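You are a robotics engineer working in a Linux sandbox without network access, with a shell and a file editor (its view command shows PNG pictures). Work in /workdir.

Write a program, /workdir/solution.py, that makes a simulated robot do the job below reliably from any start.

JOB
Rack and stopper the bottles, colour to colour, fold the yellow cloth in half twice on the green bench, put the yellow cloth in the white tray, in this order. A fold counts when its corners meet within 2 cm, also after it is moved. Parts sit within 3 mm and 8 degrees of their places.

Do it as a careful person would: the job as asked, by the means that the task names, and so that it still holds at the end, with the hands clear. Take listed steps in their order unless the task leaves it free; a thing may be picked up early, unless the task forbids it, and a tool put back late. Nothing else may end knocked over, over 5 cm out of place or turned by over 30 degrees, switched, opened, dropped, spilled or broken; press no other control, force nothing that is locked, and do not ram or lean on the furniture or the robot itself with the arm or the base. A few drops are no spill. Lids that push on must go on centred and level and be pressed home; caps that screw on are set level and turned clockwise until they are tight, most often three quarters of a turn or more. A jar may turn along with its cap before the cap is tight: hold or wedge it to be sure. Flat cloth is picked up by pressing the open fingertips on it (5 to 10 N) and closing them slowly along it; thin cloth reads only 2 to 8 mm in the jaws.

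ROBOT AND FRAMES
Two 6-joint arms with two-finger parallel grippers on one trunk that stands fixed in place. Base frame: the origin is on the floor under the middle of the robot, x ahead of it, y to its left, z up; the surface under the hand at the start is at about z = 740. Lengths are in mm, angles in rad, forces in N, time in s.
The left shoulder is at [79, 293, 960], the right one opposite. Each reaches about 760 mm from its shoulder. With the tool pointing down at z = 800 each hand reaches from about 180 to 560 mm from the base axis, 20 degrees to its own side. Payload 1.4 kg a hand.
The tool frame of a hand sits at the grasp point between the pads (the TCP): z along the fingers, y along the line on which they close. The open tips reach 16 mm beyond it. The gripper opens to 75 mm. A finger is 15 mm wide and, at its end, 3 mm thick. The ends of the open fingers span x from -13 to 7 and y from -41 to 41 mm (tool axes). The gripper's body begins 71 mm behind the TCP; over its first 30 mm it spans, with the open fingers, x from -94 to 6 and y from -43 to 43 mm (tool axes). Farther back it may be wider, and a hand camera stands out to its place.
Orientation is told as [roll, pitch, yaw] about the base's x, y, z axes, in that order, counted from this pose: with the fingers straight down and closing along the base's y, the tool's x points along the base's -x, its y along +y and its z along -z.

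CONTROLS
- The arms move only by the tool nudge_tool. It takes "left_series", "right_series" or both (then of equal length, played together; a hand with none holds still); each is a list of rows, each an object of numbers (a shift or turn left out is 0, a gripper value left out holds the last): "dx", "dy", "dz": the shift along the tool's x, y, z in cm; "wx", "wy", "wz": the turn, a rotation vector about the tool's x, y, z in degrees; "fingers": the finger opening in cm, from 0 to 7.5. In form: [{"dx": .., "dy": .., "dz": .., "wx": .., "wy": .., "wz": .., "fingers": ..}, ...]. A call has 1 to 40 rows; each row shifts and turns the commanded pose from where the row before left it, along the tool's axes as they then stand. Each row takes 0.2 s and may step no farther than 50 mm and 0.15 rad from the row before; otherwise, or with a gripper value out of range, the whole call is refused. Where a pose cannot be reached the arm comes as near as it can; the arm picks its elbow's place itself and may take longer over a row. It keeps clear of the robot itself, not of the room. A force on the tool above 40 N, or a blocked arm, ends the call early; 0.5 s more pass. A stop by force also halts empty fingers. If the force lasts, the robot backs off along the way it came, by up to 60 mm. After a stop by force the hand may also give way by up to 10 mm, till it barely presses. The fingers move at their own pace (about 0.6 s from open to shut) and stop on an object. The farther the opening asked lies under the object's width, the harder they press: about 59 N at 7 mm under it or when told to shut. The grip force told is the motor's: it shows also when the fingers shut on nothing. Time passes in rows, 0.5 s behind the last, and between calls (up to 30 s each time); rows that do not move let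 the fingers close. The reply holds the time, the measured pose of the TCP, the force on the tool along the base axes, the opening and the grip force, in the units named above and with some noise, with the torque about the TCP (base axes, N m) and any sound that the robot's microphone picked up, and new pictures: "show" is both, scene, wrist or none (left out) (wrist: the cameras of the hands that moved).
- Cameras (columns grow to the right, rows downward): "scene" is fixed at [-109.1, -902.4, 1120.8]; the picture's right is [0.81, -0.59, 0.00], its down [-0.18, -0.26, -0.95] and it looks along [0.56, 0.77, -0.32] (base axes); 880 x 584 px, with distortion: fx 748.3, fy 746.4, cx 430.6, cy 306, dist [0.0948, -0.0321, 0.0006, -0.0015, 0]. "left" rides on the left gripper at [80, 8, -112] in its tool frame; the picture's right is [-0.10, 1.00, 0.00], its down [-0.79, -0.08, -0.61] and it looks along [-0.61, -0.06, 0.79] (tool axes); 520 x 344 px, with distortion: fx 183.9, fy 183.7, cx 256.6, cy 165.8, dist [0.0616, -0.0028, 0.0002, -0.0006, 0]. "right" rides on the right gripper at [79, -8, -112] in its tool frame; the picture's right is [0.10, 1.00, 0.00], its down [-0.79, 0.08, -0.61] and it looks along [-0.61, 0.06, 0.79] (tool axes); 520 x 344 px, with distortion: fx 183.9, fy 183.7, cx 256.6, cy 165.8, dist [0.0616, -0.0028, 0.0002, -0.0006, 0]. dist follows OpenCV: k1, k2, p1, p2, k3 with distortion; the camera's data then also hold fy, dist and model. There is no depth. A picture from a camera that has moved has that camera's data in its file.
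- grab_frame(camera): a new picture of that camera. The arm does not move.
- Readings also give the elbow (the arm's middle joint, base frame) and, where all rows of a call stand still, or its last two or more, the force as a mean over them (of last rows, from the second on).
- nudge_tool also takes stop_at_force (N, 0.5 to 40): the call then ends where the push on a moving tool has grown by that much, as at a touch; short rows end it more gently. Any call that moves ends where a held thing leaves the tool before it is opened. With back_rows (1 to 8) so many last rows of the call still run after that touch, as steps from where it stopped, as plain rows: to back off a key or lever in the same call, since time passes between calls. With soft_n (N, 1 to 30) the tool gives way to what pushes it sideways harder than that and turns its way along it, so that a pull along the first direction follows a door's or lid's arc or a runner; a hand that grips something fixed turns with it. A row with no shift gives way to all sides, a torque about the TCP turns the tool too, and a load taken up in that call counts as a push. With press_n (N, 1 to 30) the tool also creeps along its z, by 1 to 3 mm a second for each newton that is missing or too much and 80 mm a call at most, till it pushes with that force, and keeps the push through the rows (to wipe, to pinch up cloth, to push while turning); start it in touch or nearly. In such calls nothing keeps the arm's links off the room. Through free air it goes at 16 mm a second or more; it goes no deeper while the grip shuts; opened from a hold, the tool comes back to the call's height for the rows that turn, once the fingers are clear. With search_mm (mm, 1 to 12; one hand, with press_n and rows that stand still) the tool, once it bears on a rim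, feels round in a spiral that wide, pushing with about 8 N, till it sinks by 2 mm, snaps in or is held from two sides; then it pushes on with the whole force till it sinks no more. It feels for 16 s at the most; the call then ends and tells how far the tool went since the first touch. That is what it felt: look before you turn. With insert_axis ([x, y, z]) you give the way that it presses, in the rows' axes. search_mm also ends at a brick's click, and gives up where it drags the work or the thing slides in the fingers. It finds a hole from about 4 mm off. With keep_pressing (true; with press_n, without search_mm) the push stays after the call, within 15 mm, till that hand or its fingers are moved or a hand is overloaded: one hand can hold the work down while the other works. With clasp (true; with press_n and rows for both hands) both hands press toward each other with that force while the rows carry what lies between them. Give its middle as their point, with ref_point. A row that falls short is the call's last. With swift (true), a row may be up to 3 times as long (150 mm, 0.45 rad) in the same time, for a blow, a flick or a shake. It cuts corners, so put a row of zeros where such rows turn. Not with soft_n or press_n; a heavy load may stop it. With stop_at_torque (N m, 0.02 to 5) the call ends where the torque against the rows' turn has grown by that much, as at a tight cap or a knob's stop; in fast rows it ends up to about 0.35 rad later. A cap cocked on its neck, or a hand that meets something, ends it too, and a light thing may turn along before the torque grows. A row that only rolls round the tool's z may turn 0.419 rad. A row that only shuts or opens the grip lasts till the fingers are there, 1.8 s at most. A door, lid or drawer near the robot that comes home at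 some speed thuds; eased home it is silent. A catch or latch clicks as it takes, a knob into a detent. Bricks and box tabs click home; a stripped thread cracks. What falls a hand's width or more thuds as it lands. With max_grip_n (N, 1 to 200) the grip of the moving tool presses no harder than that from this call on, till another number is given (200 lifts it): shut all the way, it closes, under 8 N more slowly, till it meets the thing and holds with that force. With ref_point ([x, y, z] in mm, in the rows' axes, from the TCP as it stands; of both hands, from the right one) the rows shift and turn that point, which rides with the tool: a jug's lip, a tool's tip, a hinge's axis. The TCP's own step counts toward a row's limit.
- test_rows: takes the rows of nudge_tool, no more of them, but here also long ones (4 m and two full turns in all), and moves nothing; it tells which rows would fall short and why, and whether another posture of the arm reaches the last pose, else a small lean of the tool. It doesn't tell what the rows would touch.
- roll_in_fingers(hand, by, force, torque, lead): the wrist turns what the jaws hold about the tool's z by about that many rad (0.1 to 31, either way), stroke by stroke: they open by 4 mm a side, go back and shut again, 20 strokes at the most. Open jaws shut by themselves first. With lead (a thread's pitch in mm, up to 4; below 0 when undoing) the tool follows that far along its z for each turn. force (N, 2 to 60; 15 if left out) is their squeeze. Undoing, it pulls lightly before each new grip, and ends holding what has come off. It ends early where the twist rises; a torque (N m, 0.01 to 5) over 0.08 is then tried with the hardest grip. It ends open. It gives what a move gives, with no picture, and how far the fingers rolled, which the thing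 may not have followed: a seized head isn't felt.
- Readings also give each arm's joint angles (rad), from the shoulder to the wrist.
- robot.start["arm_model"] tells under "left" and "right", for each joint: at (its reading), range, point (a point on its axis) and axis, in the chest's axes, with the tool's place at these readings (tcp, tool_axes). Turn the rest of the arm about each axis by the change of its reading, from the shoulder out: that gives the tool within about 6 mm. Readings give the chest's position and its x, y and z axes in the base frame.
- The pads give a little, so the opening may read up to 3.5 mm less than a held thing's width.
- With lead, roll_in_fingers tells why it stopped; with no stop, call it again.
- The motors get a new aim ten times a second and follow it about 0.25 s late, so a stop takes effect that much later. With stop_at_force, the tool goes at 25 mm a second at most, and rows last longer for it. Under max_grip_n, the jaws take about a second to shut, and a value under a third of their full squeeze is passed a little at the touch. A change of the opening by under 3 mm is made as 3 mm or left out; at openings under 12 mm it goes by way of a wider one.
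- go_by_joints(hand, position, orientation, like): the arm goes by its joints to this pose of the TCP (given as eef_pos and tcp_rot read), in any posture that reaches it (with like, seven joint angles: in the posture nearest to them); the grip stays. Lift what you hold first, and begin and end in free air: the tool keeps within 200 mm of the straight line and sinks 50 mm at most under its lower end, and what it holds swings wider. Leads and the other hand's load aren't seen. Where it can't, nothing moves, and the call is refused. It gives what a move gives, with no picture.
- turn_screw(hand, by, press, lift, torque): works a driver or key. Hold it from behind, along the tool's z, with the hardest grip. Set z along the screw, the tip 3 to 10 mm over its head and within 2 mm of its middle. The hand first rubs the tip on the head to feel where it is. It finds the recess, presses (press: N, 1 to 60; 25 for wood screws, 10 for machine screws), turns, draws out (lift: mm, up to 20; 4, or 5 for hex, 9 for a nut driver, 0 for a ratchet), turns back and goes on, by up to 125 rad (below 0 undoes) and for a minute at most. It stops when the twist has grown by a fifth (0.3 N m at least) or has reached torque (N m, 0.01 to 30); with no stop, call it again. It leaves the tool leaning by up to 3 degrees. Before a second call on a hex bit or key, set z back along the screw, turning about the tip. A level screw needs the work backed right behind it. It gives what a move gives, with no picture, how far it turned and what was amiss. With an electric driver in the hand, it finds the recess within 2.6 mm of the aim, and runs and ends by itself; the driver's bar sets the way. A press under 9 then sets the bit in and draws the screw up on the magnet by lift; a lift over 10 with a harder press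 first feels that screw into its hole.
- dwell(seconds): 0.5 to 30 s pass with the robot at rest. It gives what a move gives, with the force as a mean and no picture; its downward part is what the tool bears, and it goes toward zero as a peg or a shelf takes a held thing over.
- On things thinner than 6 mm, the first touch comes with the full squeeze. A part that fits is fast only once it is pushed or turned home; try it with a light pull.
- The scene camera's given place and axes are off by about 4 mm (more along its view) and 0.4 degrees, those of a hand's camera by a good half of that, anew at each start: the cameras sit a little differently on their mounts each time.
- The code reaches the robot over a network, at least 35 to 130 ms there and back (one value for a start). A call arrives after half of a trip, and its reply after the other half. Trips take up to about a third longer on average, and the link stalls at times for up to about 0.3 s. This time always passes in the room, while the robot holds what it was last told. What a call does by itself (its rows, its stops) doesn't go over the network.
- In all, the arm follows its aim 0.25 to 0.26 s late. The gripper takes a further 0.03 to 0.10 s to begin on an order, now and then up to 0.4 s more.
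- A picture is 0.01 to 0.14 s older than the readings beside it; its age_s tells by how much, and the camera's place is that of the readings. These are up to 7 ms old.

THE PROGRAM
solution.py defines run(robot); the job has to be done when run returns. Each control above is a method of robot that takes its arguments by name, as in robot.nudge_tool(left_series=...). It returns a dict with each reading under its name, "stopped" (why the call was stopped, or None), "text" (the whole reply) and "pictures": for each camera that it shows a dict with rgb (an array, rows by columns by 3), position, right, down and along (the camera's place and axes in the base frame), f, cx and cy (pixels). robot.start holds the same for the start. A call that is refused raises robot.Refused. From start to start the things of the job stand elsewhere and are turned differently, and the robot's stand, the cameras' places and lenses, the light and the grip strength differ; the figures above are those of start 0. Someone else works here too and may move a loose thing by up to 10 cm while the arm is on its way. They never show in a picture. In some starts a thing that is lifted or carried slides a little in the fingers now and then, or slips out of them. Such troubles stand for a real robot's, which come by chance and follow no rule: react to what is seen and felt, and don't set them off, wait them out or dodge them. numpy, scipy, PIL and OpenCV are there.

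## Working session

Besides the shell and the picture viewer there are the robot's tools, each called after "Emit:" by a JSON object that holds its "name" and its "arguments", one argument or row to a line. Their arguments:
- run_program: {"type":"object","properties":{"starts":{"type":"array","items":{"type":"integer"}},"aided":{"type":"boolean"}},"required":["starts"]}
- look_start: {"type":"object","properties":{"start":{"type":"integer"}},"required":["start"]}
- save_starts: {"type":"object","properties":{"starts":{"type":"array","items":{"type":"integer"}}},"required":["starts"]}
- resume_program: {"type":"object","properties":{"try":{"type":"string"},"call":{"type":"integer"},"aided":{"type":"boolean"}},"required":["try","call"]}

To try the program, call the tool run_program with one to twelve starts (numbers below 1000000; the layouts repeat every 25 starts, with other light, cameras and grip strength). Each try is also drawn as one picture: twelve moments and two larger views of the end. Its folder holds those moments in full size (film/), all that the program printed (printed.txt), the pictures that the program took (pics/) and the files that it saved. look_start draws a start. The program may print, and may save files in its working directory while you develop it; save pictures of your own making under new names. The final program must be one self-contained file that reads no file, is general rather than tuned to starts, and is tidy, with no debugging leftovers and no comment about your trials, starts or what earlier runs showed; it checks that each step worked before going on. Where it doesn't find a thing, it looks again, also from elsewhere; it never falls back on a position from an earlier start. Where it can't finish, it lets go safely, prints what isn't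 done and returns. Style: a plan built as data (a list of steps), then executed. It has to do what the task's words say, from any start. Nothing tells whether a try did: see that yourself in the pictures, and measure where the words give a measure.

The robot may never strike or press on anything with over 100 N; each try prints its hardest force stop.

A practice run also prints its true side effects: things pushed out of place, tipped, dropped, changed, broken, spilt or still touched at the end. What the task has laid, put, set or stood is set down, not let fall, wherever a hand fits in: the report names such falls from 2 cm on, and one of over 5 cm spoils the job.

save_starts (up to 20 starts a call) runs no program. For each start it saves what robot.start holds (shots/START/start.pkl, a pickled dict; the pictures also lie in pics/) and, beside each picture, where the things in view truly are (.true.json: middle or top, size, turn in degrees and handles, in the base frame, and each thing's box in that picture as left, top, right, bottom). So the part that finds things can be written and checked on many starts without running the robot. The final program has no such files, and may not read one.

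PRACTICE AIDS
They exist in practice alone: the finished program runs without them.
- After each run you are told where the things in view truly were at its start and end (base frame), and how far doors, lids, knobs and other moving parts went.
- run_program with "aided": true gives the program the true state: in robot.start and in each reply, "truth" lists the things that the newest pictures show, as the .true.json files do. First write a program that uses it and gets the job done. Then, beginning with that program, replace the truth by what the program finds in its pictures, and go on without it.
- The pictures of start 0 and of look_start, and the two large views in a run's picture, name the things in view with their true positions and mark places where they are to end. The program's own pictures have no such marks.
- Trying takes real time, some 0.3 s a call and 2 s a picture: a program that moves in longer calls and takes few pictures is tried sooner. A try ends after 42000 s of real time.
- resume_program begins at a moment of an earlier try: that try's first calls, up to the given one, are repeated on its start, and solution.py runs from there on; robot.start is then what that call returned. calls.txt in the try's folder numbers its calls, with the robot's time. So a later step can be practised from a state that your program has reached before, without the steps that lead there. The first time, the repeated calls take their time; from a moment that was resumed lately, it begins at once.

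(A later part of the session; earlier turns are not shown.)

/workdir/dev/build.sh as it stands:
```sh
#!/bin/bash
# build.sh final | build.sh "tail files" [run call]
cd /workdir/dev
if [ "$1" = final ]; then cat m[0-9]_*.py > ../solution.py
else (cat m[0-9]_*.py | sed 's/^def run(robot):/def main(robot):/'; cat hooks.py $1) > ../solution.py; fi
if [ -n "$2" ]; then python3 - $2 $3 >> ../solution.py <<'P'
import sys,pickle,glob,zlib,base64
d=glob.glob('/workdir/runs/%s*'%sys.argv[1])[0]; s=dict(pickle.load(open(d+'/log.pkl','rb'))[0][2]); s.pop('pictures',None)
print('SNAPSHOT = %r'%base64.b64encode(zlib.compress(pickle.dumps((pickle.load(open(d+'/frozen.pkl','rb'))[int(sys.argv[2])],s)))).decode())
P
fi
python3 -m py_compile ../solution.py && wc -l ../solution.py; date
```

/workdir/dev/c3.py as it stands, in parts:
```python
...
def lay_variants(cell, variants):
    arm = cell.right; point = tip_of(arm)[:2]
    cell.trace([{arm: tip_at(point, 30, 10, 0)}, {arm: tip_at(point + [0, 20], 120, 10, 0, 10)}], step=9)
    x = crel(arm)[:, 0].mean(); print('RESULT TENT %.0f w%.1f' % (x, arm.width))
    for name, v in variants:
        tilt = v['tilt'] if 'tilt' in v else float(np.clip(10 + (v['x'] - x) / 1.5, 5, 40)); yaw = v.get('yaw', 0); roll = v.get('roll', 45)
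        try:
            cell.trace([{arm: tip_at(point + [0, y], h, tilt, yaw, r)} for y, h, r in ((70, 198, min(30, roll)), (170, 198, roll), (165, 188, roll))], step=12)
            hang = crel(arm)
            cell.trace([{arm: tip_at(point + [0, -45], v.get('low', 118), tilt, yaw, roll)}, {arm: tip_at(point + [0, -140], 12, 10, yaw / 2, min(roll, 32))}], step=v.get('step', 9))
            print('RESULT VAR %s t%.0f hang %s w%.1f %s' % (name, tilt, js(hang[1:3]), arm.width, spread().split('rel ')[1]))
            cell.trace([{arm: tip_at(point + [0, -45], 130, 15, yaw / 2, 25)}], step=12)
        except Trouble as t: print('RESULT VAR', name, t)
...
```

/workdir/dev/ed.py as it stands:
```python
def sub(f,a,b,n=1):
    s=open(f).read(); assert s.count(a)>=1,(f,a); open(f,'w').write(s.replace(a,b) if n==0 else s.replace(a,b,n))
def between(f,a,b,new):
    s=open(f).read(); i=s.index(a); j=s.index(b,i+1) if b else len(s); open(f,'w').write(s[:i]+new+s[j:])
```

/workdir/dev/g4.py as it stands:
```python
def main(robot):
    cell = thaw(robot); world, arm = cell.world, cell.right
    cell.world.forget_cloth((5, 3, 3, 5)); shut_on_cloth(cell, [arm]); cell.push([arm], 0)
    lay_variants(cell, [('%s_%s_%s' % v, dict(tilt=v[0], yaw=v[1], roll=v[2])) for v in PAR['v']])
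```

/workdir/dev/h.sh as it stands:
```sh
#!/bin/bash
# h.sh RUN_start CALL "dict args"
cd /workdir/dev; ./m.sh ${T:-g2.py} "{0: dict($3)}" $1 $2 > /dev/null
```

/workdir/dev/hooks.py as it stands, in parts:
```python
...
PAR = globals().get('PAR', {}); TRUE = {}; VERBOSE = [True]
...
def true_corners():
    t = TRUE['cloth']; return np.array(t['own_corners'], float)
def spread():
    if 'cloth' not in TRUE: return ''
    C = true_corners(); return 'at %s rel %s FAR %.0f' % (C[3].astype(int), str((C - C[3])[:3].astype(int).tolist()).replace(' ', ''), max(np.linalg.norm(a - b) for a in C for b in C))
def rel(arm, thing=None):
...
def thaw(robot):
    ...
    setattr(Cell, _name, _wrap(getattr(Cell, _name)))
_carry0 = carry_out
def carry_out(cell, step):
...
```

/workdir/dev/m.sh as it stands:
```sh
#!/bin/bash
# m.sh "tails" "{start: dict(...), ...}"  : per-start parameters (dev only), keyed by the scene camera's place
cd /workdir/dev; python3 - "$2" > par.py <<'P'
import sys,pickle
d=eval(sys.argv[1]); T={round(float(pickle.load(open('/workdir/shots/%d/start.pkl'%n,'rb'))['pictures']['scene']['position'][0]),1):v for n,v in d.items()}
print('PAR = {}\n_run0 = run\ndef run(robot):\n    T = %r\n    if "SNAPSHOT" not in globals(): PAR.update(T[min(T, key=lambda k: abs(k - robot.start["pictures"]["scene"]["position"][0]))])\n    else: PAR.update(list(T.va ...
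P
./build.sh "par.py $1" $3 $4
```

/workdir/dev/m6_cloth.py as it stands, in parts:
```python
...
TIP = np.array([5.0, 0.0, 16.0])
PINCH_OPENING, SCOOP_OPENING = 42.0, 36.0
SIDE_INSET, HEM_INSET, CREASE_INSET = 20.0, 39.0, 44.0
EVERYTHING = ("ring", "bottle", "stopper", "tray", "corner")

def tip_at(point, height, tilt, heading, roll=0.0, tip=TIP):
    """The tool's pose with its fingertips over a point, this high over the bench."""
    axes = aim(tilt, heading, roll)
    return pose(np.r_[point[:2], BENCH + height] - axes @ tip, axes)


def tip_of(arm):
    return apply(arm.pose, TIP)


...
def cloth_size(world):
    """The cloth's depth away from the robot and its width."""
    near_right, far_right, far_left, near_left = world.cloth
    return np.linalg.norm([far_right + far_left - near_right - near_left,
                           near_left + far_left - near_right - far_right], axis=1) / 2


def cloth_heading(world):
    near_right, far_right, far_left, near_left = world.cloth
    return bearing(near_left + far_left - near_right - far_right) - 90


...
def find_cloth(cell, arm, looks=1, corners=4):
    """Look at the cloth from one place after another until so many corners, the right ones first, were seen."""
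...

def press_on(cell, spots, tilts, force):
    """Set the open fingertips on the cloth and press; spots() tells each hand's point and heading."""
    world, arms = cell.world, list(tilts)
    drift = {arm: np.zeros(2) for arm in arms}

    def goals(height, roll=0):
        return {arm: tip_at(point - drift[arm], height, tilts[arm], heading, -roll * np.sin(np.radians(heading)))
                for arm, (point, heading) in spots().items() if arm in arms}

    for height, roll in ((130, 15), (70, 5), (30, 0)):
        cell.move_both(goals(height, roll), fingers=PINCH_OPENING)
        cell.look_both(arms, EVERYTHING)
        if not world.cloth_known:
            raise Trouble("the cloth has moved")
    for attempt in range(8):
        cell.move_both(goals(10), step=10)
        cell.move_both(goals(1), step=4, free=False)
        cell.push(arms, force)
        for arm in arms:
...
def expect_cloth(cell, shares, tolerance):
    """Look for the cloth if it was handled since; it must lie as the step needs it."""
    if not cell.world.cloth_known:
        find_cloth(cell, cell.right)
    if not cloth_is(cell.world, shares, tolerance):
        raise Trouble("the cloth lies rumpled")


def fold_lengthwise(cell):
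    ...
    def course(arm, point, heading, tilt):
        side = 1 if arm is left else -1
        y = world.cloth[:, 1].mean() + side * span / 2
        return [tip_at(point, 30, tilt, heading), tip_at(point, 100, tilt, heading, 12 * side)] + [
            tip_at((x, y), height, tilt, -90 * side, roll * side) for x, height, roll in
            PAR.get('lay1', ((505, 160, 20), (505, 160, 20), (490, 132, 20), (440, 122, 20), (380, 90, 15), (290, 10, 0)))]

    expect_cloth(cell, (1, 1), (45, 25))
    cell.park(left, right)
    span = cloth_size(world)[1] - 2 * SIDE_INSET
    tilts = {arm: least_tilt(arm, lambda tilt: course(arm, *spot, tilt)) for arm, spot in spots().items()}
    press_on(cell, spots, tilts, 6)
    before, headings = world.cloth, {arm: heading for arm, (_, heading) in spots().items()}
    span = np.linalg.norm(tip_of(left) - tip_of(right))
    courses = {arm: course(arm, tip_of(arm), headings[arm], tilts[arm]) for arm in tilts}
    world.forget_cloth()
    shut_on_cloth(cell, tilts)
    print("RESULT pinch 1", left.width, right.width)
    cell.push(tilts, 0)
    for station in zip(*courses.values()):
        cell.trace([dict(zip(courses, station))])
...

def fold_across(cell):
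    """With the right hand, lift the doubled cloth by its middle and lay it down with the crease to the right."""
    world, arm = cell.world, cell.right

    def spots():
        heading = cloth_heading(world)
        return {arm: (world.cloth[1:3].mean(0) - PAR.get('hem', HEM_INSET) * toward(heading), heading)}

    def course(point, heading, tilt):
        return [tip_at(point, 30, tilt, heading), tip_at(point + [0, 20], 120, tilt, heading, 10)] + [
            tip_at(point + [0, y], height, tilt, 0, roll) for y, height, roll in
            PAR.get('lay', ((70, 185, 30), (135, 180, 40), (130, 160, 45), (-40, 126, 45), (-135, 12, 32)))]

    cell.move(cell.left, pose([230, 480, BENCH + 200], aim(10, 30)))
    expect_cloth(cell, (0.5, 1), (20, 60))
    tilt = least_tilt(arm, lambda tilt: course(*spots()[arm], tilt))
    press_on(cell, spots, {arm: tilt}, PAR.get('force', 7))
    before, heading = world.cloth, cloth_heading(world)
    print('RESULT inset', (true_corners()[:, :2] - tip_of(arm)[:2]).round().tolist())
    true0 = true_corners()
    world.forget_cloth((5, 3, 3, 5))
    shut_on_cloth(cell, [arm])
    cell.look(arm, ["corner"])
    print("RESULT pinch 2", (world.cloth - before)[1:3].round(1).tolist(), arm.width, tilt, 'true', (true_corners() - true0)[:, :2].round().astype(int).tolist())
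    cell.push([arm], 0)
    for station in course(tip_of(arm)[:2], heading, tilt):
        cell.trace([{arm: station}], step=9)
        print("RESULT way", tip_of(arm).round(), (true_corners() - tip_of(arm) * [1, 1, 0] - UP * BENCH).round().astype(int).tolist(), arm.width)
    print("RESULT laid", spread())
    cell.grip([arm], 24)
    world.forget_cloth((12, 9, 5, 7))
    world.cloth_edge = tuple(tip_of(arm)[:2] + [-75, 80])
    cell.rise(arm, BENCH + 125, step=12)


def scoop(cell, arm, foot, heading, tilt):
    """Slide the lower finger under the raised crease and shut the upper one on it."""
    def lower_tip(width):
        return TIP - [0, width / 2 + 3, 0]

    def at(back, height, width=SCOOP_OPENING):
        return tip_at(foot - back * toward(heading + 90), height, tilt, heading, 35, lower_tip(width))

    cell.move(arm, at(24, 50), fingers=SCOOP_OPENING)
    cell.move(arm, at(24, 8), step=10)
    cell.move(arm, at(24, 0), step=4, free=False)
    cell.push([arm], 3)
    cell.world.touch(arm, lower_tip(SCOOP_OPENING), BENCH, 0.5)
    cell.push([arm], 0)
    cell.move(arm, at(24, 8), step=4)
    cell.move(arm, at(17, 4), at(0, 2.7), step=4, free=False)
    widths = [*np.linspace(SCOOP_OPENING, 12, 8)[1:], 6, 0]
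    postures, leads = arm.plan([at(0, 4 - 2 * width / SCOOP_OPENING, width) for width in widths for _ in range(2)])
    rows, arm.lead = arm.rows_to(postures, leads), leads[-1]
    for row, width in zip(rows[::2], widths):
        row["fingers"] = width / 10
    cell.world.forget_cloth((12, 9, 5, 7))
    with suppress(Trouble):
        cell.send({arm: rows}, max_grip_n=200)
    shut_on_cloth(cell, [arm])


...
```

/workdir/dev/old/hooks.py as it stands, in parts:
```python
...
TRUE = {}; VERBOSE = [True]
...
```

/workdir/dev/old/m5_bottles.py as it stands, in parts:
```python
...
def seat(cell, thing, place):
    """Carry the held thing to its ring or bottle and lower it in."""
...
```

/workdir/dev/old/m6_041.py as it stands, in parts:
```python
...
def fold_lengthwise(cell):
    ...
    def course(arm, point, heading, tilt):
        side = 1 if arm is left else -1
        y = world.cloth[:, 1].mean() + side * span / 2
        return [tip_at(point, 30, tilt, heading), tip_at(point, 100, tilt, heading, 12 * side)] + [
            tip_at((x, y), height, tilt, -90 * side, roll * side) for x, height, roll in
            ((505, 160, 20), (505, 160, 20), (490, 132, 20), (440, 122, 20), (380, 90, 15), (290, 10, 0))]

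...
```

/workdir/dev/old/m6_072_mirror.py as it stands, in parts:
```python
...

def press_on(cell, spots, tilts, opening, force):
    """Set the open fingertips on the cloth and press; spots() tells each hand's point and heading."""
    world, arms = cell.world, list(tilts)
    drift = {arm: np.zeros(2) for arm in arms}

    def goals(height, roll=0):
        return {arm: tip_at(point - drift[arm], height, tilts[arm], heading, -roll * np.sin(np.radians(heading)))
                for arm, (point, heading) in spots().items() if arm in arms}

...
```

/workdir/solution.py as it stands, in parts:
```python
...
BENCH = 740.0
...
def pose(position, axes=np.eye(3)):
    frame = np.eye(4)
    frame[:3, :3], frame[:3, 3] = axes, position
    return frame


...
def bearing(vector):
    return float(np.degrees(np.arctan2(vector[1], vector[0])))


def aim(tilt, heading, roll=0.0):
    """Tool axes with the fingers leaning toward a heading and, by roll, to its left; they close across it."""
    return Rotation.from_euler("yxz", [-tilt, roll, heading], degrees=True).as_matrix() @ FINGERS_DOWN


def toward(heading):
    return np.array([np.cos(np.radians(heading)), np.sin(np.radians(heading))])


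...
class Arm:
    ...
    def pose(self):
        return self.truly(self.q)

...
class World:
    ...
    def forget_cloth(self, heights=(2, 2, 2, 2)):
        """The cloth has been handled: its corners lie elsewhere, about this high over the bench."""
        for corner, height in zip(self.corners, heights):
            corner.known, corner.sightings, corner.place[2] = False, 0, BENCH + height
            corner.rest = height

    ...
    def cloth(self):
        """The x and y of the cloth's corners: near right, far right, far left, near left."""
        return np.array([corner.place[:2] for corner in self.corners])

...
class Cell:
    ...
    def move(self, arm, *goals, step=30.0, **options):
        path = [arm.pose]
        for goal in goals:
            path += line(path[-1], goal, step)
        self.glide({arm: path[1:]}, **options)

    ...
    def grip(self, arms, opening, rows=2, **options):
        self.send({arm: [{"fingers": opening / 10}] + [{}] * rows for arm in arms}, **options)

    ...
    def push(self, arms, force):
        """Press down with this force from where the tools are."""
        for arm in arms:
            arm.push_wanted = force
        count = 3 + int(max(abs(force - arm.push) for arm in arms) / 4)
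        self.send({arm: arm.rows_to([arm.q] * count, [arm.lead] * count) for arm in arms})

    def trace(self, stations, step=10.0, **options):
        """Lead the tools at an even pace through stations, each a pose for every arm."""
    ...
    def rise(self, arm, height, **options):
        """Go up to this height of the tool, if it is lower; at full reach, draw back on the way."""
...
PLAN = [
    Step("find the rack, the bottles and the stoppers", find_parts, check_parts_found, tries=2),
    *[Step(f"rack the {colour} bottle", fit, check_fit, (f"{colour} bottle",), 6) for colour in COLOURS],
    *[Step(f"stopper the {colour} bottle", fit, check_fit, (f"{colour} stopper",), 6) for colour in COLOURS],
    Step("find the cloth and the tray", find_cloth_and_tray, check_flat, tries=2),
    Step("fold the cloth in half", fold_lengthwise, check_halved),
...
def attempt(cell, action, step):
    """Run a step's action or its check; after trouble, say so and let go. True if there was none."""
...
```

Emit:
{"name": "resume_program", "arguments": {
  "try": "058_start0",
  "call": 66,
  "aided": true
}}

```text
start 0: the program ran to its end; ended at 302 s after 78 calls; force stops 0; side effects: bottle cloth is still touched; picture: runs/081_start0/film.png
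truly, at the start (base frame, mm): bottle rack middle [440.0, 160.0, 753.0], turned -90.0 degrees; red density bottle middle [638.0, 95.0, 783.0], turned -90.0 degrees; red stopper middle [569.0, 167.0, 765.0], turned -90.0 degrees; blue density bottle middle [639.0, 239.0, 783.0], turned -90.0 degrees; blue stopper middle [568.0, 95.0, 765.0], turned -90.0 degrees; black density bottle middle [639.0, 167.0, 783.0], turned -90.0 degrees; black stopper middle [569.0, 239.0, 765.0], turned -90.0 degrees; yellow cloth middle [514.0, -160.0, 741.0], its own corners [[367.0, -326.0, 741.0], [664.0, -329.0, 742.0], [662.0, 10.0, 741.0], [364.0, 6.0, 746.0]], 100% lying open; green bench top [520.0, -160.0, 740.0], turned -90.0 degrees; cloth tray top [510.0, -490.0, 744.0], turned -90.0 degrees; bottle tray middle [609.0, 167.0, 748.0], turned -90.0 degrees; white tray middle [510.0, -490.0, 752.0], turned -90.0 degrees; density bottle leaflet middle [785.0, -198.0, 873.0], turned -95.0 degrees
truly, at the end (base frame, mm): bottle rack middle [440.0, 160.0, 753.0], turned -90.0 degrees; red density bottle middle [638.0, 95.0, 783.0], turned -90.0 degrees; red stopper middle [569.0, 167.0, 765.0], turned -90.0 degrees; blue density bottle middle [639.0, 239.0, 783.0], turned -90.0 degrees; blue stopper middle [568.0, 95.0, 765.0], turned -90.0 degrees; black density bottle middle [639.0, 167.0, 783.0], turned -90.0 degrees; black stopper middle [569.0, 239.0, 765.0], turned -90.0 degrees; yellow cloth middle [376.0, -192.0, 795.0], its own corners [[454.0, -163.0, 741.0], [445.0, -193.0, 741.0], [475.0, -170.0, 749.0], [471.0, -174.0, 745.0]], 12% lying open; green bench top [520.0, -160.0, 740.0], turned -90.0 degrees; cloth tray top [510.0, -490.0, 744.0], turned -90.0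 degrees; white tray middle [510.0, -490.0, 752.0], turned -90.0 degrees; density bottle leaflet middle [785.0, -198.0, 873.0], turned -95.0 degrees
```

```bash
cd /workdir; d=$(ls -d runs/* | tail -1); grep "RESULT [VT]\|Error\|Trouble\|TROUBLE" $d/printed.txt | cut -c8-170; cd dev; V="v=[(22,10,38),(18,10,38),(22,15,45),(14,10,38),(22,20,38),(8,10,38),(26,10,38)]"; T="c3.py g4.py" ./h.sh 058_start7 71 "$V"
```

```text
TENT 68 w2.9
VAR A t22 hang [[80,-8,50],[78,5,64]] w2.9 [[-12,6,0],[-23,-8,-1],[1,-1,3]] FAR 25
VAR B t30 hang [[69,-10,58],[84,14,66]] w2.9 [[-11,8,0],[-12,-27,0],[1,-3,3]] FAR 35
VAR C t22 hang [[68,-19,65],[92,-1,68]] w2.7 [[-11,6,0],[-16,-27,0],[1,-1,2]] FAR 33
VAR D t22 hang [[61,-9,57],[85,7,69]] w2.7 [[-14,10,0],[-17,-25,0],[2,-2,1]] FAR 35
VAR E t10 hang [[48,-2,47],[70,16,55]] w2.7 [[-16,11,0],[-26,-15,0],[2,0,2]] FAR 32Traceback (most recent call last):
  File "<stdin>", line 2, in <module>
  File "<string>", line 1, in <module>
NameError: name 'g4' is not defined
Traceback (most recent call last):
  File "<stdin>", line 2, in <module>
IndexError: list index out of range
```

Emit:
{"name": "resume_program", "arguments": {
  "try": "058_start7",
  "call": 71,
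  "aided": true
}}

```text
start 7: the program ran to its end; ended at 228 s after 55 calls; force stops 0; side effects: bottle cloth is still touched; picture: runs/082_start7/film.png
truly, at the start (base frame, mm): bottle rack middle [440.0, 360.0, 753.0], turned -90.0 degrees; red density bottle middle [622.0, 281.0, 783.0], turned -92.0 degrees; red stopper middle [554.0, 355.0, 765.0], turned -92.0 degrees; blue density bottle middle [626.0, 425.0, 783.0], turned -92.0 degrees; blue stopper middle [552.0, 284.0, 765.0], turned -92.0 degrees; black density bottle middle [624.0, 353.0, 783.0], turned -92.0 degrees; black stopper middle [556.0, 427.0, 765.0], turned -92.0 degrees; yellow cloth middle [514.0, 40.0, 741.0], its own corners [[367.0, -126.0, 741.0], [664.0, -129.0, 742.0], [662.0, 210.0, 741.0], [364.0, 206.0, 746.0]], 100% lying open; green bench top [520.0, 40.0, 740.0], turned -90.0 degrees; cloth tray top [510.0, -290.0, 744.0], turned -90.0 degrees; white tray middle [510.0, -290.0, 752.0], turned -90.0 degrees
truly, at the end (base frame, mm): bottle rack middle [440.0, 360.0, 753.0], turned -90.0 degrees; red density bottle middle [622.0, 281.0, 783.0], turned -92.0 degrees; red stopper middle [554.0, 355.0, 765.0], turned -92.0 degrees; blue density bottle middle [626.0, 425.0, 783.0], turned -92.0 degrees; blue stopper middle [552.0, 284.0, 765.0], turned -92.0 degrees; black density bottle middle [624.0, 353.0, 783.0], turned -92.0 degrees; black stopper middle [556.0, 427.0, 765.0], turned -92.0 degrees; yellow cloth middle [357.0, 39.0, 743.0], its own corners [[427.0, -113.0, 741.0], [427.0, -114.0, 744.0], [441.0, 176.0, 741.0], [424.0, 200.0, 741.0]], 48% lying open; green bench top [520.0, 40.0, 740.0], turned -90.0 degrees; cloth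 tray top [510.0, -290.0, 744.0], turned -90.0 degrees; white tray middle [510.0, -290.0, 752.0], turned -90.0 degrees; bottle tray middle [594.0, 354.0, 748.0], turned -92.0 degrees; density bottle leaflet middle [801.0, 39.0, 873.0], turned -90.0 degrees
```

```bash
cd /workdir; d=$(ls -d runs/* | tail -1); grep "RESULT [VT]\|Error\|Trouble\|TROUBLE" $d/printed.txt | cut -c8-170
```

```text
(no output)
```

```bash
cd /workdir/dev; sed -i 's/\.\/m.sh ${T:-g2.py}/.\/m.sh "${T:-g2.py}"/' h.sh; V="v=[(22,10,38),(26,10,38),(22,0,38),(22,15,45),(18,10,38),(30,10,38),(14,10,38)]"; T="c3.py g4.py" ./h.sh 058_start0 66 "$V"; tail -c 300 ../solution.py | head -c 100; grep -c SNAPSHOT ../solution.py
```

```text
RckY2VyiZPye7q9HL+Lx5l7qRvTWQOMeofhlgWQ9nyNflN8/4u+puq5soYa97i30UH1TCiyc8Yg8ST/oUxxOQZ0cwbA6eM7wfoC/3
```

Emit:
{"name": "resume_program", "arguments": {
  "try": "058_start0",
  "call": 66,
  "aided": true
}}

```text
start 0: the program ran to its end; ended at 249 s after 31 calls; force stops 0; side effects: bottle cloth is still touched; picture: runs/083_start0/film.png
truly, at the start (base frame, mm): bottle rack middle [440.0, 160.0, 753.0], turned -90.0 degrees; red density bottle middle [638.0, 95.0, 783.0], turned -90.0 degrees; red stopper middle [569.0, 167.0, 765.0], turned -90.0 degrees; blue density bottle middle [639.0, 239.0, 783.0], turned -90.0 degrees; blue stopper middle [568.0, 95.0, 765.0], turned -90.0 degrees; black density bottle middle [639.0, 167.0, 783.0], turned -90.0 degrees; black stopper middle [569.0, 239.0, 765.0], turned -90.0 degrees; yellow cloth middle [514.0, -160.0, 741.0], its own corners [[367.0, -326.0, 741.0], [664.0, -329.0, 742.0], [662.0, 10.0, 741.0], [364.0, 6.0, 746.0]], 100% lying open; green bench top [520.0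, -160.0, 740.0], turned -90.0 degrees; cloth tray top [510.0, -490.0, 744.0], turned -90.0 degrees; bottle tray middle [609.0, 167.0, 748.0], turned -90.0 degrees; white tray middle [510.0, -490.0, 752.0], turned -90.0 degrees; density bottle leaflet middle [785.0, -198.0, 873.0], turned -95.0 degrees
truly, at the end (base frame, mm): bottle rack middle [440.0, 160.0, 753.0], turned -90.0 degrees; red density bottle middle [638.0, 95.0, 783.0], turned -90.0 degrees; red stopper middle [569.0, 167.0, 765.0], turned -90.0 degrees; blue density bottle middle [639.0, 239.0, 783.0], turned -90.0 degrees; blue stopper middle [568.0, 95.0, 765.0], turned -90.0 degrees; black density bottle middle [639.0, 167.0, 783.0], turned -90.0 degrees; black stopper middle [569.0, 239.0, 765.0], turned -90.0 degrees; yellow cloth middle [365.0, -195.0, 795.0], its own corners [[434.0, -150.0, 741.0], [459.0, -181.0, 742.0], [443.0, -150.0, 743.0], [440.0, -152.0, 742.0]], 15% lying open; green bench top [520.0, -160.0, 740.0], turned -90.0 degrees; cloth tray top [510.0, -490.0, 744.0], turned -90.0 degrees; white tray middle [510.0, -490.0, 752.0], turned -90.0 degrees; density bottle leaflet middle [785.0, -198.0, 873.0], turned -95.0 degrees
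```

```bash
cd /workdir; d=$(ls -d runs/* | tail -1); grep "RESULT [VT]\|Error\|Trouble\|TROUBLE" $d/printed.txt | cut -c8-170; cd dev; V="v=[(22,10,38),(18,10,38),(22,15,45),(14,10,38),(22,20,38),(8,10,38),(26,10,38)]"; T="c3.py g4.py" ./h.sh 058_start7 71 "$V"
```

```text
TENT 58 w3.8
VAR 22_10_38 t22 hang [[71,8,39],[77,9,51]] w3.6 [[-6,4,0],[18,-27,0],[4,-2,2]] FAR 39
VAR 26_10_38 t26 hang [[80,6,46],[86,13,57]] w3.6 [[-8,5,0],[15,-23,0],[3,-2,3]] FAR 36
VAR 22_0_38 t22 hang [[72,-2,41],[76,-1,52]] w3.6 [[-8,6,0],[12,-25,0],[3,-1,2]] FAR 37
VAR 22_15_45 t22 hang [[68,12,42],[70,16,54]] w3.6 [[-6,3,-1],[18,-25,-1],[4,1,1]] FAR 37
VAR 18_10_38 t18 hang [[65,5,39],[69,11,50]] w3.6 [[-5,3,-1],[18,-26,-1],[3,1,1]] FAR 37
VAR 30_10_38 t30 hang [[80,-14,49],[79,-4,58]] w3.6 [[-6,3,0],[16,-25,0],[4,-4,3]] FAR 36
VAR 14_10_38 t14 hang [[58,21,37],[66,22,48]] w3.6 [[-5,3,-1],[19,-25,-1],[4,2,1]] FAR 37
```

Emit:
{"name": "resume_program", "arguments": {
  "try": "058_start7",
  "call": 71,
  "aided": true
}}

```text
start 7: the program ran to its end; ended at 243 s after 27 calls; force stops 0; side effects: bottle cloth is still touched; picture: runs/084_start7/film.png
truly, at the start (base frame, mm): bottle rack middle [440.0, 360.0, 753.0], turned -90.0 degrees; red density bottle middle [622.0, 281.0, 783.0], turned -92.0 degrees; red stopper middle [554.0, 355.0, 765.0], turned -92.0 degrees; blue density bottle middle [626.0, 425.0, 783.0], turned -92.0 degrees; blue stopper middle [552.0, 284.0, 765.0], turned -92.0 degrees; black density bottle middle [624.0, 353.0, 783.0], turned -92.0 degrees; black stopper middle [556.0, 427.0, 765.0], turned -92.0 degrees; yellow cloth middle [514.0, 40.0, 741.0], its own corners [[367.0, -126.0, 741.0], [664.0, -129.0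, 742.0], [662.0, 210.0, 741.0], [364.0, 206.0, 746.0]], 100% lying open; green bench top [520.0, 40.0, 740.0], turned -90.0 degrees; cloth tray top [510.0, -290.0, 744.0], turned -90.0 degrees; white tray middle [510.0, -290.0, 752.0], turned -90.0 degrees
truly, at the end (base frame, mm): bottle rack middle [440.0, 360.0, 753.0], turned -90.0 degrees; red density bottle middle [622.0, 281.0, 783.0], turned -92.0 degrees; red stopper middle [554.0, 355.0, 765.0], turned -92.0 degrees; blue density bottle middle [626.0, 425.0, 783.0], turned -92.0 degrees; blue stopper middle [552.0, 284.0, 765.0], turned -92.0 degrees; black density bottle middle [624.0, 353.0, 783.0], turned -92.0 degrees; black stopper middle [556.0, 427.0, 765.0], turned -92.0 degrees; yellow cloth middle [393.0, 11.0, 796.0], its own corners [[495.0, -12.0, 755.0], [494.0, -17.0, 755.0], [480.0, -1.0, 756.0], [480.0, 1.0, 747.0]], 14% lying open; green bench top [520.0, 40.0, 740.0], turned -90.0 degrees; cloth tray top [510.0, -290.0, 744.0], turned -90.0 degrees; white tray middle [510.0, -290.0, 752.0], turned -90.0 degrees; density bottle leaflet middle [801.0, 39.0, 873.0], turned -90.0 degrees; bottle tray middle [594.0, 354.0, 748.0], turned -92.0 degrees
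```

```bash
cd /workdir; d=$(ls -d runs/* | tail -1); grep "RESULT [VT]\|Error\|Trouble\|TROUBLE" $d/printed.txt | cut -c8-170
```

```text
TENT 94 w5.1
VAR 22_10_38 t22 hang [[74,-68,63],[77,-37,66]] w5.0 [[8,-11,-1],[12,-15,-3],[-1,-4,1]] FAR 19
VAR 18_10_38 t18 hang [[94,-37,60],[86,-18,64]] w5.0 [[13,-11,0],[15,-14,-2],[0,-2,2]] FAR 21
VAR 22_15_45 t22 hang [[95,-41,72],[85,-23,78]] w4.8 [[13,-10,0],[14,-13,-2],[-1,-3,2]] FAR 19
VAR 14_10_38 t14 hang [[93,-30,59],[82,-16,64]] w4.8 [[14,-9,0],[14,-12,-2],[0,-3,2]] FAR 19
VAR 22_20_38 t22 hang [[106,-26,64],[93,-11,67]] w4.8 [[17,-13,-1],[18,-17,-2],[-1,-2,2]] FAR 25
VAR 8_10_38 the right arm cannot reach [387. 177. 951.]
VAR 26_10_38 t26 hang [[105,-33,76],[96,-23,82]] w4.8 [[16,-13,-1],[17,-17,-2],[-1,-3,2]] FAR 24
```

```bash
cd /workdir/dev
sed -i "s/tip_at(point + \[0, 20\], 120, 10, 0, 10)/tip_at(point + [0, 20], 120, variants[0][1].get('tilt', 10), 0, 10)/" c3.py
V="v=[(26,8,40),(30,8,40),(22,8,40)]"; T="c3.py g4.py" ./h.sh 058_start0 66 "$V"; grep -c SNAPSHOT ../solution.py
```

```text
3
```

Emit:
{"name": "resume_program", "arguments": {
  "try": "058_start0",
  "call": 66,
  "aided": true
}}

```text
start 0: the program ran to its end; ended at 177 s after 15 calls; force stops 0; side effects: bottle cloth is still touched; picture: runs/085_start0/film.png
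truly, at the start (base frame, mm): bottle rack middle [440.0, 160.0, 753.0], turned -90.0 degrees; red density bottle middle [638.0, 95.0, 783.0], turned -90.0 degrees; red stopper middle [569.0, 167.0, 765.0], turned -90.0 degrees; blue density bottle middle [639.0, 239.0, 783.0], turned -90.0 degrees; blue stopper middle [568.0, 95.0, 765.0], turned -90.0 degrees; black density bottle middle [639.0, 167.0, 783.0], turned -90.0 degrees; black stopper middle [569.0, 239.0, 765.0], turned -90.0 degrees; yellow cloth middle [514.0, -160.0, 741.0], its own corners [[367.0, -326.0, 741.0], [664.0, -329.0, 742.0], [662.0, 10.0, 741.0], [364.0, 6.0, 746.0]], 100% lying open; green bench top [520.0, -160.0, 740.0], turned -90.0 degrees; cloth tray top [510.0, -490.0, 744.0], turned -90.0 degrees; bottle tray middle [609.0, 167.0, 748.0], turned -90.0 degrees; white tray middle [510.0, -490.0, 752.0], turned -90.0 degrees; density bottle leaflet middle [785.0, -198.0, 873.0], turned -95.0 degrees
truly, at the end (base frame, mm): bottle rack middle [440.0, 160.0, 753.0], turned -90.0 degrees; red density bottle middle [638.0, 95.0, 783.0], turned -90.0 degrees; red stopper middle [569.0, 167.0, 765.0], turned -90.0 degrees; blue density bottle middle [639.0, 239.0, 783.0], turned -90.0 degrees; blue stopper middle [568.0, 95.0, 765.0], turned -90.0 degrees; black density bottle middle [639.0, 167.0, 783.0], turned -90.0 degrees; black stopper middle [569.0, 239.0, 765.0], turned -90.0 degrees; yellow cloth middle [367.0, -191.0, 798.0], its own corners [[445.0, -157.0, 741.0], [452.0, -163.0, 741.0], [452.0, -159.0, 744.0], [449.0, -160.0, 742.0]], 13% lying open; green bench top [520.0, -160.0, 740.0], turned -90.0 degrees; cloth tray top [510.0, -490.0, 744.0], turned -90.0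 degrees; white tray middle [510.0, -490.0, 752.0], turned -90.0 degrees; density bottle leaflet middle [785.0, -198.0, 873.0], turned -95.0 degrees
```

```bash
cd /workdir; d=$(ls -d runs/* | tail -1); echo $d; grep "RESULT [VT]\|Error\|Trouble\|TROUBLE" $d/printed.txt | cut -c8-170
```

```text
runs/085_start0
TENT 82 w3.8
VAR 26_8_40 t26 hang [[77,-2,41],[81,-1,54]] w3.6 [[-6,3,0],[5,-5,-2],[3,-1,2]] FAR 14
VAR 30_8_40 t30 hang [[83,-19,50],[80,-13,60]] w3.6 [[-2,0,-2],[6,-5,-3],[3,-1,2]] FAR 9
VAR 22_8_40 t22 hang [[75,1,43],[76,5,54]] w3.6 [[-5,4,-1],[2,-1,-2],[3,-1,1]] FAR 10
```

```bash
cd /workdir/dev; cat ed.py; grep -n "RESULT" m[1-57]_*.py; sed -n 1,297p m5_bottles.py
```

```text
def sub(f,a,b,n=1):
    s=open(f).read(); assert s.count(a)>=1,(f,a); open(f,'w').write(s.replace(a,b) if n==0 else s.replace(a,b,n))
def between(f,a,b,new):
    s=open(f).read(); i=s.index(a); j=s.index(b,i+1) if b else len(s); open(f,'w').write(s[:i]+new+s[j:])
m5_bottles.py:94:        print("RESULT miss", landing, miss.round(1), rel(arm))
m5_bottles.py:206:        print("RESULT sunk", sunk(), (mouth_of(seat) - held_foot(arm)).round(1), rel(arm), arm.force)
m5_bottles.py:242:    print("RESULT short", short, rel(arm), arm.force)
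m5_bottles.py:280:    print("RESULT released", name, thing.seen, thing.foot - thing.seat.foot, rel(arm, thing))


# ---------------------------------------------------------------- bottles and stoppers

CAMERA_PLACE, CAMERA_RADIUS = np.array([80.0, 0.0, -112.0]), 24.0
PAD = np.array([0.0, 0.0, 9.0])
SEATS = {"bottle": "ring", "stopper": "bottle"}


class Handling(NamedTuple):
    """How a kind of part is held, carried and seated; heights are those over its foot, or of its foot."""
    grasp_height: float
    width: float
    squeeze: float
    carry_height: float
    depth: float
    pushes: tuple


HANDLING = {"bottle": Handling(29.0, 2 * BOTTLE_RADIUS, 30, BENCH + 64, RING_TOP - RING_FLOOR, (5,)),
            "stopper": Handling(25.0, 2 * HEAD_RADIUS, 55, BENCH + 112, HEAD_LOW, (20, 28))}


def survey(cell, wanted):
    """Look over the bench from one place after another until the wanted things are found."""
    arm = cell.left
    stations = [(400, 260), (460, 200), (460, 340), (390, 400), (390, 120), (470, 130), (330, 200), (430, 30)]
    cell.rise(arm, BENCH + 170)
    for thing in wanted:
        thing.sightings = 0
    for _ in range(2):
        for x, y in stations:
            cell.move(arm, pose([x, y, BENCH + 185], aim(22, arm.heading_to([x, y]))), fingers=None if arm.load else 75)
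            cell.look(arm)
            if all(thing.sightings >= 2 for thing in wanted):
                return
        missing = [thing for thing in wanted if not thing.sightings]
        if not missing:
            return
        for thing in missing:
            thing.known = False
    raise Trouble("cannot find the " + ", ".join(thing.name for thing in missing))


def parts(world):
    return [thing for thing in world.things.values() if thing.kind != "tray"]


def find_parts(cell):
    cell.park(cell.left, cell.right)
    survey(cell, parts(cell.world))


def clearance(world, tool, width, spared):
    """How far the camera, its stalk and the fingers stay from the standing things."""
    balls = [(CAMERA_PLACE, CAMERA_RADIUS), ((45, 0, -112), 12), ((10, 0, -100), 12)]
    for side in (-1, 1):
        balls += [((0, side * (width / 2 + 2), 10), 6), ((-8, side * (width / 2 + 4), -12), 12),
                  ((-8, side * (width / 2 + 10), -42), 15), ((-35, side * (width / 2 + 5), -45), 15)]
    centres, radii = apply(tool, [ball[0] for ball in balls]), np.array([ball[1] for ball in balls])
    least = 100.0
    for thing in world.things.values():
        if thing.known and not thing.held and thing not in spared:
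            for radius, top in thing.SOLIDS[thing.kind]:
                across = np.linalg.norm((centres - thing.foot)[:, :2], axis=1) - radius
                above = centres[:, 2] - thing.foot[2] - top
                least = min(least, np.min(np.hypot(np.maximum(across, 0), np.maximum(above, 0)) - radii))
    return least


def best_hold(cell, arm, thing, opening):
    """Tool axes to take a standing thing: in reach, clear of the rest, and steep."""
    spot, choices = thing.foot + UP * HANDLING[thing.kind].grasp_height, []
    for swing in (0, -15, 15, -30, 30, -45, 45, -60, 60):
        for tilt in range(5, 50, 5):
            axes = aim(tilt, arm.heading_to(spot) + swing)
            tool = pose(spot - axes @ PAD, axes)
            free = clearance(cell.world, tool, opening, [thing, thing.seat])
            choices.append((tilt + 0.2 * abs(swing) + 3 * max(0, 14 - free), tool))
    for _, tool in sorted(choices, key=lambda choice: choice[0]):
        if min(arm.room(tool), arm.room(shifted(tool, UP * 75))) > 12:
            return tool[:3, :3]
    raise Trouble(f"the {thing.name} is out of reach")


def home_in(cell, arm, goal_for, point, tolerance, landings=10):
    """Land on a goal and look, aiming off by the last miss each time; yields whenever the point is close."""
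    aimed, misses = shifted(goal_for(), UP * 2), 0
    for landing in range(landings):
        posture = arm.joints_for(aimed)[0]
        cell.land(arm, aimed)
        cell.look(arm)
        miss = apply(goal_for(), point) - apply(arm.pose, point)
        print("RESULT miss", landing, miss.round(1), rel(arm))
        offset = apply(arm.truly(posture), point) + (0.6 if landing else 0.8) * miss - apply(goal_for(), point)
        if np.linalg.norm(miss * [1, 1, 0.4]) < tolerance * (1 + 0.12 * misses):
            misses = 0
            yield
        else:
            misses += 1
        aimed = shifted(goal_for(), offset)


def fits(arm, thing):
    """Whether the fingers' opening is that of a good hold on the thing."""
    return -4 < arm.width - HANDLING[thing.kind].width < 0.8


def take(cell, thing):
    """Take a standing bottle or stopper between the pads."""
    arm, handling = cell.left, HANDLING[thing.kind]
    opening, hover = handling.width + 22, max(BENCH + 140, thing.foot[2] + 90)

    def grasp(rise=0.0):
        return pose(thing.foot + UP * (handling.grasp_height + rise) - axes @ PAD, axes)

    for _ in range(5):
        axes, aimed = best_hold(cell, arm, thing, opening), thing.foot
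        cell.rise(arm, hover)
        back = unit(axes[:, 0] * [1, 1, 0]) * 25
        cell.move(arm, shifted(grasp(), back + UP * (hover - grasp()[2, 3])), fingers=opening)
        cell.look(arm)
        if not thing.seen:
            survey(cell, [thing])
        elif np.linalg.norm(thing.foot - aimed) < 8:
            aimed = thing.foot
            cell.move(arm, grasp(55 if thing.kind == "bottle" else 35), step=20)
            cell.look(arm)
            if thing.seen and np.linalg.norm(thing.foot - aimed) < 4:
                break
    else:
        raise Trouble(f"cannot get over the {thing.name}")

    def goal():
        if np.linalg.norm(thing.foot - aimed) > 9:
            raise Trouble(f"the {thing.name} has moved")
        return grasp()

    for _ in home_in(cell, arm, goal, PAD, 1.7):
        if thing.seen:
            break
    else:
        raise Trouble(f"cannot set the fingers round the {thing.name}")
    cell.grip([arm], 0, rows=5, max_grip_n=handling.squeeze)
    if not fits(arm, thing):
        raise Trouble(f"the fingers read {arm.width:.0f} mm on the {thing.name}")
    frame = inverse(arm.pose) @ thing.frame
    frame[1, 3] -= apply(frame, UP * handling.grasp_height)[1]
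    arm.load, thing.held = Load(thing, frame), True
    cell.look(arm)


def upright_at(arm, foot, heading):
    """The tool's pose that puts the held thing upright with its foot here."""
    if not fits(arm, arm.load.thing):
        raise Trouble(f"the {arm.load.thing.name} slipped")
    axis = arm.load.frame[:3, 2]
    axes = aim(np.degrees(np.arctan2(-axis[0], -axis[2])), heading)
    axes = turn(np.cross(axes @ axis, UP)) @ axes
    return pose(foot - axes @ arm.load.frame[:3, 3], axes)


def held_foot(arm):
    return apply(arm.pose, arm.load.frame[:3, 3])


def mouth_of(seat):
    return seat.foot + UP * (RING_TOP if seat.kind == "ring" else BOTTLE_TOP)


def carry_to(cell, seat):
    """Lift the held thing and bring it over its seat, wherever that has got to."""
    arm = cell.left
    height = HANDLING[arm.load.thing.kind].carry_height
    cell.move(arm, shifted(arm.pose, UP * 16), step=6)
    cell.rise(arm, arm.pose[2, 3] + height - held_foot(arm)[2], step=20)
    for _ in range(4):
        aimed = np.r_[seat.foot[:2], height]
        over = upright_at(arm, aimed, arm.heading_to(aimed))
        side = np.clip((held_foot(arm) - aimed) * [1, 0, 0], -55, 55)
        cell.move(arm, shifted(over, side), over, step=22)
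        cell.look(arm)
        if not (seat.seen or seat.seat and seat.seat.seen):
            survey(cell, [seat])
        elif np.linalg.norm((seat.foot - aimed)[:2]) < 10:
            return
    raise Trouble(f"cannot get over the {seat.name}")


def lower_into(cell, seat):
    """Line the held thing up by sight and lower it; where it meets the rim, feel farther or nearer."""
    arm, load = cell.left, cell.left.load
    heading, offsets = arm.heading_to(seat.foot), [0, 0, 1.5, -1.5, 0, 3, -3, 4.5, -4.5]

    def goal():
        return upright_at(arm, mouth_of(seat) + np.r_[offsets[0] * toward(heading), 3], heading)

    def sunk():
        return mouth_of(seat)[2] - held_foot(arm)[2]

    for _ in home_in(cell, arm, goal, load.frame[:3, 3], 0.9, 26):
        cell.move(arm, shifted(arm.pose, UP * (sunk() - 11)), step=3, free=False)
        if load.thing.kind == "stopper":
            cell.push([arm], 11)
        cell.look(arm)
        print("RESULT sunk", sunk(), (mouth_of(seat) - held_foot(arm)).round(1), rel(arm), arm.force)
        if sunk() > 3 and fits(arm, load.thing):
            return
        # The camera tells distance poorly; the rim's height tells it better.
        sight = unit(apply(load.frame, UP * load.thing.LEVEL[load.thing.kind]) - CAMERA_PLACE)
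        load.frame[:3, 3] += sight * np.clip(0.7 * sunk() / min(arm.pose[2, :3] @ sight, -0.4), -2.5, 2.5)
        cell.push([arm], 0)
        cell.move(arm, shifted(arm.pose, UP * 8), step=4)
        offsets.append(offsets.pop(0))
    raise Trouble(f"the {load.thing.name} does not go in")


def release(cell, foot, height_spread):
    """Open the fingers and draw them clear of the thing, which now stands here."""
    arm, thing = cell.left, cell.left.load.thing
    if arm.push:
        cell.push([arm], 0)
    cell.steady(arm)
    cell.grip([arm], HANDLING[thing.kind].width + 16, rows=3)
    arm.load, thing.held = None, False
    cell.world.put(thing, foot, 1.0, height_spread)
    cell.move(arm, shifted(arm.pose, UP * 10), step=5)
    cell.look(arm)
    cell.rise(arm, BENCH + 150, step=20)


def press_home(cell, seat, extra=0):
    """Push the held thing to the bottom of its seat and let it go."""
    arm, thing = cell.left, cell.left.load.thing
    handling = HANDLING[thing.kind]
    home = mouth_of(seat) - UP * handling.depth
    if thing.kind == "bottle":
        cell.move(arm, shifted(arm.pose, UP * (home[2] - 3 - held_foot(arm)[2])), step=4, free=False)
    for force in handling.pushes:
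        cell.push([arm], force + extra)
    short = max(held_foot(arm)[2] - home[2], 0)
    print("RESULT short", short, rel(arm), arm.force)
    if thing.kind == "bottle" and short > 6:
        raise Trouble(f"the {thing.name} sticks in its ring")
    thing.seat, seat.guest = seat, thing
    release(cell, home + UP * (thing.kind == "stopper") * short, 2.0 if thing.kind == "stopper" else 0.3)


def standing_out(thing):
    """How far a seated thing stands over the bottom of its seat."""
    return thing.foot[2] - mouth_of(thing.seat)[2] + HANDLING[thing.kind].depth


def fit(cell, name):
    """Put a bottle in the ring, or a stopper in the bottle, of its colour."""
    thing = cell.world[name]
    seat = cell.world[f"{thing.colour} {SEATS[thing.kind]}"]
    if not (thing.known and seat.known):
        survey(cell, [thing, seat])
    if thing.seat is None:
        take(cell, thing)
        carry_to(cell, seat)
        lower_into(cell, seat)
        press_home(cell, seat)
    if thing.kind == "stopper" and standing_out(thing) > 2.2:
        take(cell, thing)
        press_home(cell, seat, extra=3)


def check_fit(cell, name):
    """The thing must be seen standing in its seat."""
    arm, thing = cell.left, cell.world[name]
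    if thing.seat is None:
        raise Trouble(f"the {thing.name} is not in its place yet")
    for back, aside in ((0, 0), (20, -25), (0, 25)):
        if not thing.seen:
            spot = np.r_[thing.foot[:2] + [-back, aside], BENCH + 160]
            cell.move(arm, pose(spot, aim(15, arm.heading_to(spot))), fingers=75)
            cell.look(arm)
    print("RESULT released", name, thing.seen, thing.foot - thing.seat.foot, rel(arm, thing))
    if not thing.seen or np.linalg.norm((thing.foot - thing.seat.foot)[:2]) > 6:
        cell.world.unseat(thing)
        raise Trouble(f"the {thing.name} is not in its place")
    if standing_out(thing) > 4:
        raise Trouble(f"the {thing.name} is not pressed home")


def set_down(cell):
    """Stand the held thing on the bench in front of the rack."""
    arm, world = cell.left, cell.world
    height = max(held_foot(arm)[2], HANDLING[arm.load.thing.kind].carry_height)
    spot = np.r_[world["blue ring"].foot[:2] - [90, 0], BENCH]
    heading = arm.heading_to(spot)
    cell.rise(arm, arm.pose[2, 3] + height - held_foot(arm)[2], step=12)
    cell.move(arm, upright_at(arm, np.r_[spot[:2], height], heading), upright_at(arm, spot + UP * 12, heading), step=20)
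    cell.move(arm, upright_at(arm, spot - UP * 4, heading), step=4, free=False)
    release(cell, np.r_[held_foot(arm)[:2], BENCH], 0.3)
```

```bash
cd /workdir/dev; cp m5_bottles.py old/m5_085.py; sed -i '/print("RESULT/d' m5_bottles.py
python3 - <<'E'
from ed import *
import re
f='m6_cloth.py'
s=open(f).read(); s=re.sub(r"\n *print\(['\"]RESULT.*", "", s); open(f,'w').write(s)
sub(f,"PINCH_OPENING, SCOOP_OPENING = 42.0, 36.0","SINGLE_PINCH, DOUBLE_PINCH, SCOOP_OPENING = 42.0, 46.0, 36.0")
sub(f,"def press_on(cell, spots, tilts, force):","def press_on(cell, spots, tilts, opening, force):")
sub(f,"fingers=PINCH_OPENING","fingers=opening")
sub(f,"PAR.get('lay1', ((505, 160, 20), (505, 160, 20), (490, 132, 20), (440, 122, 20), (380, 90, 15), (290, 10, 0)))]","((505, 160, 20), (505, 160, 20), (490, 132, 20), (440, 122, 20), (380, 90, 15), (290, 10, 0))]")
sub(f,"press_on(cell, spots, tilts, 6)","press_on(cell, spots, tilts, SINGLE_PINCH, 6)")
sub(f,"    before, headings = world.cloth, {arm: heading for arm, (_, heading) in spots().items()}","    headings = {arm: heading for arm, (_, heading) in spots().items()}")
between(f,"def fold_across(cell):","def scoop(",'''def fold_across(cell):
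    """With the right hand, lift the doubled cloth by its middle and lay it down with the crease to the right."""
    world, arm = cell.world, cell.right

    def spots():
        heading = cloth_heading(world)
        return {arm: (world.cloth[1:3].mean(0) - HEM_INSET * toward(heading), heading)}

    def lift(point, heading):
        """The hand leans as the cloth wants to hang, so that no pleat forms."""
        return [tip_at(point, 30, PINCH_TILT, heading), tip_at(point + [0, 20], 120, HANG_TILT, heading, 10)] + [
            tip_at(point + [0, y], height, HANG_TILT, 8, roll) for y, height, roll in
            ((70, 198, 30), (170, 198, 40), (165, 188, 40))]

    def lay(point):
        """The hanging ends skim the bench until they all trail; only then does the hand come down."""
        return [tip_at(point - [0, 45], 118, HANG_TILT, 8, 40), tip_at(point - [0, 140], 12, PINCH_TILT, 4, 32)]

    cell.move(cell.left, pose([230, 480, BENCH + 200], aim(10, 30)))
    expect_cloth(cell, (0.5, 1), (20, 60))
    press_on(cell, spots, {arm: PINCH_TILT}, DOUBLE_PINCH, 7)
    heading = cloth_heading(world)
    world.forget_cloth((5, 3, 3, 5))
    shut_on_cloth(cell, [arm])
    cell.push([arm], 0)
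    point = tip_of(arm)[:2]
    for stations in (lift(point, heading), lay(point)):
        cell.trace([{arm: station} for station in stations], step=9)
    cell.grip([arm], 24)
    world.forget_cloth((12, 9, 5, 7))
    world.cloth_edge = tuple(tip_of(arm)[:2] + [-75, 80])
    cell.rise(arm, BENCH + 125, step=12)


''')
sub(f,"EVERYTHING = (","PINCH_TILT, HANG_TILT = 10.0, 26.0\nEVERYTHING = (")
# hooks: the RESULT lines now come from wrappers
sub('hooks.py',"_carry0 = carry_out","""def _after(name, say):
    f = globals()[name]
    def _g(cell, *a, **k):
        try: return f(cell, *a, **k)
        finally:
            try: say(cell, *a)
            except Exception as e: print('hook', name, repr(e)[:60])
    globals()[name] = _g
    PLAN[:] = [s._replace(check=_g) if s.check is f else s for s in PLAN]
_after('check_halved', lambda c: print('RESULT half', cloth_size(c.world), cloth_heading(c.world), spread()))
_after('check_quartered', lambda c: print('RESULT quarter', [0], bearing(c.world.cloth[1] - c.world.cloth[0]), spread()))
_after('check_in_tray', lambda c: print('RESULT end', spread()))
_after('scoop', lambda c, *a: print('RESULT scoop', c.right.width, spread()))
_after('check_fit', lambda c, n: print('RESULT released', n, c.world[n].seen, c.world[n].foot - c.world[n].seat.foot, rel(c.left, c.world[n])))
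_shut0 = shut_on_cloth
def shut_on_cloth(cell, arms):
    second = sys._getframe(1).f_code.co_name == 'fold_across' and 'cloth' in TRUE
    if second: t0 = true_corners(); print('RESULT inset', (t0[:, :2] - tip_of(cell.right)[:2]).round().tolist())
    _shut0(cell, arms)
    if second: print('RESULT pinch 2 [[0]]', cell.right.width, 10, 'true', (true_corners() - t0)[:, :2].round().astype(int).tolist())
    else: print('RESULT shut', [a.width for a in arms])
_carry0 = carry_out""")
E
cat > g5.py <<'E'
def main(robot):
    cell = thaw(robot); arm = cell.right
    globals().update(PAR)
    cell.push([arm], 0); cell.rise(arm, BENCH + 100, step=12); find_cloth(cell, arm)
    attempt(cell, fold_across, PLAN[9]); attempt(cell, check_quartered, PLAN[9])
E
T=g5.py ./h.sh 058_start3 63 "DOUBLE_PINCH=46"; grep -c SNAPSHOT ../solution.py; grep -n "PAR\|RESULT" m[1-7]_*.py
```

```text
3
```

Emit:
{"name": "resume_program", "arguments": {
  "try": "058_start3",
  "call": 63,
  "aided": true
}}

```text
start 3: the program ran to its end; ended at 205 s after 49 calls; force stops 0; side effects: none; picture: runs/086_start3/film.png
truly, at the start (base frame, mm): bottle rack middle [440.0, 210.0, 753.0], turned -90.0 degrees; red density bottle middle [641.0, 131.0, 783.0], turned -86.0 degrees; red stopper middle [566.0, 198.0, 765.0], turned -86.0 degrees; blue density bottle middle [631.0, 275.0, 783.0], turned -86.0 degrees; blue stopper middle [571.0, 126.0, 765.0], turned -86.0 degrees; black density bottle middle [636.0, 203.0, 783.0], turned -86.0 degrees; black stopper middle [561.0, 270.0, 765.0], turned -86.0 degrees; yellow cloth middle [514.0, -110.0, 741.0], its own corners [[367.0, -276.0, 741.0], [664.0, -279.0, 742.0], [662.0, 60.0, 741.0], [364.0, 56.0,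 746.0]], 100% lying open; green bench top [520.0, -110.0, 740.0], turned -90.0 degrees; cloth tray top [510.0, -440.0, 744.0], turned -90.0 degrees
truly, at the end (base frame, mm): bottle rack middle [440.0, 210.0, 753.0], turned -90.0 degrees; red density bottle middle [641.0, 131.0, 783.0], turned -86.0 degrees; red stopper middle [566.0, 198.0, 765.0], turned -86.0 degrees; blue density bottle middle [631.0, 275.0, 783.0], turned -86.0 degrees; blue stopper middle [571.0, 126.0, 765.0], turned -86.0 degrees; black density bottle middle [636.0, 203.0, 783.0], turned -86.0 degrees; black stopper middle [561.0, 270.0, 765.0], turned -86.0 degrees; yellow cloth middle [388.0, -132.0, 757.0], its own corners [[454.0, -138.0, 741.0], [456.0, -106.0, 747.0], [477.0, -119.0, 747.0], [395.0, 15.0, 747.0]], 27% lying open; green bench top [520.0, -110.0, 740.0], turned -90.0 degrees; cloth tray top [510.0, -440.0, 744.0], turned -90.0 degrees; white tray middle [510.0, -440.0, 752.0], turned -90.0 degrees
```

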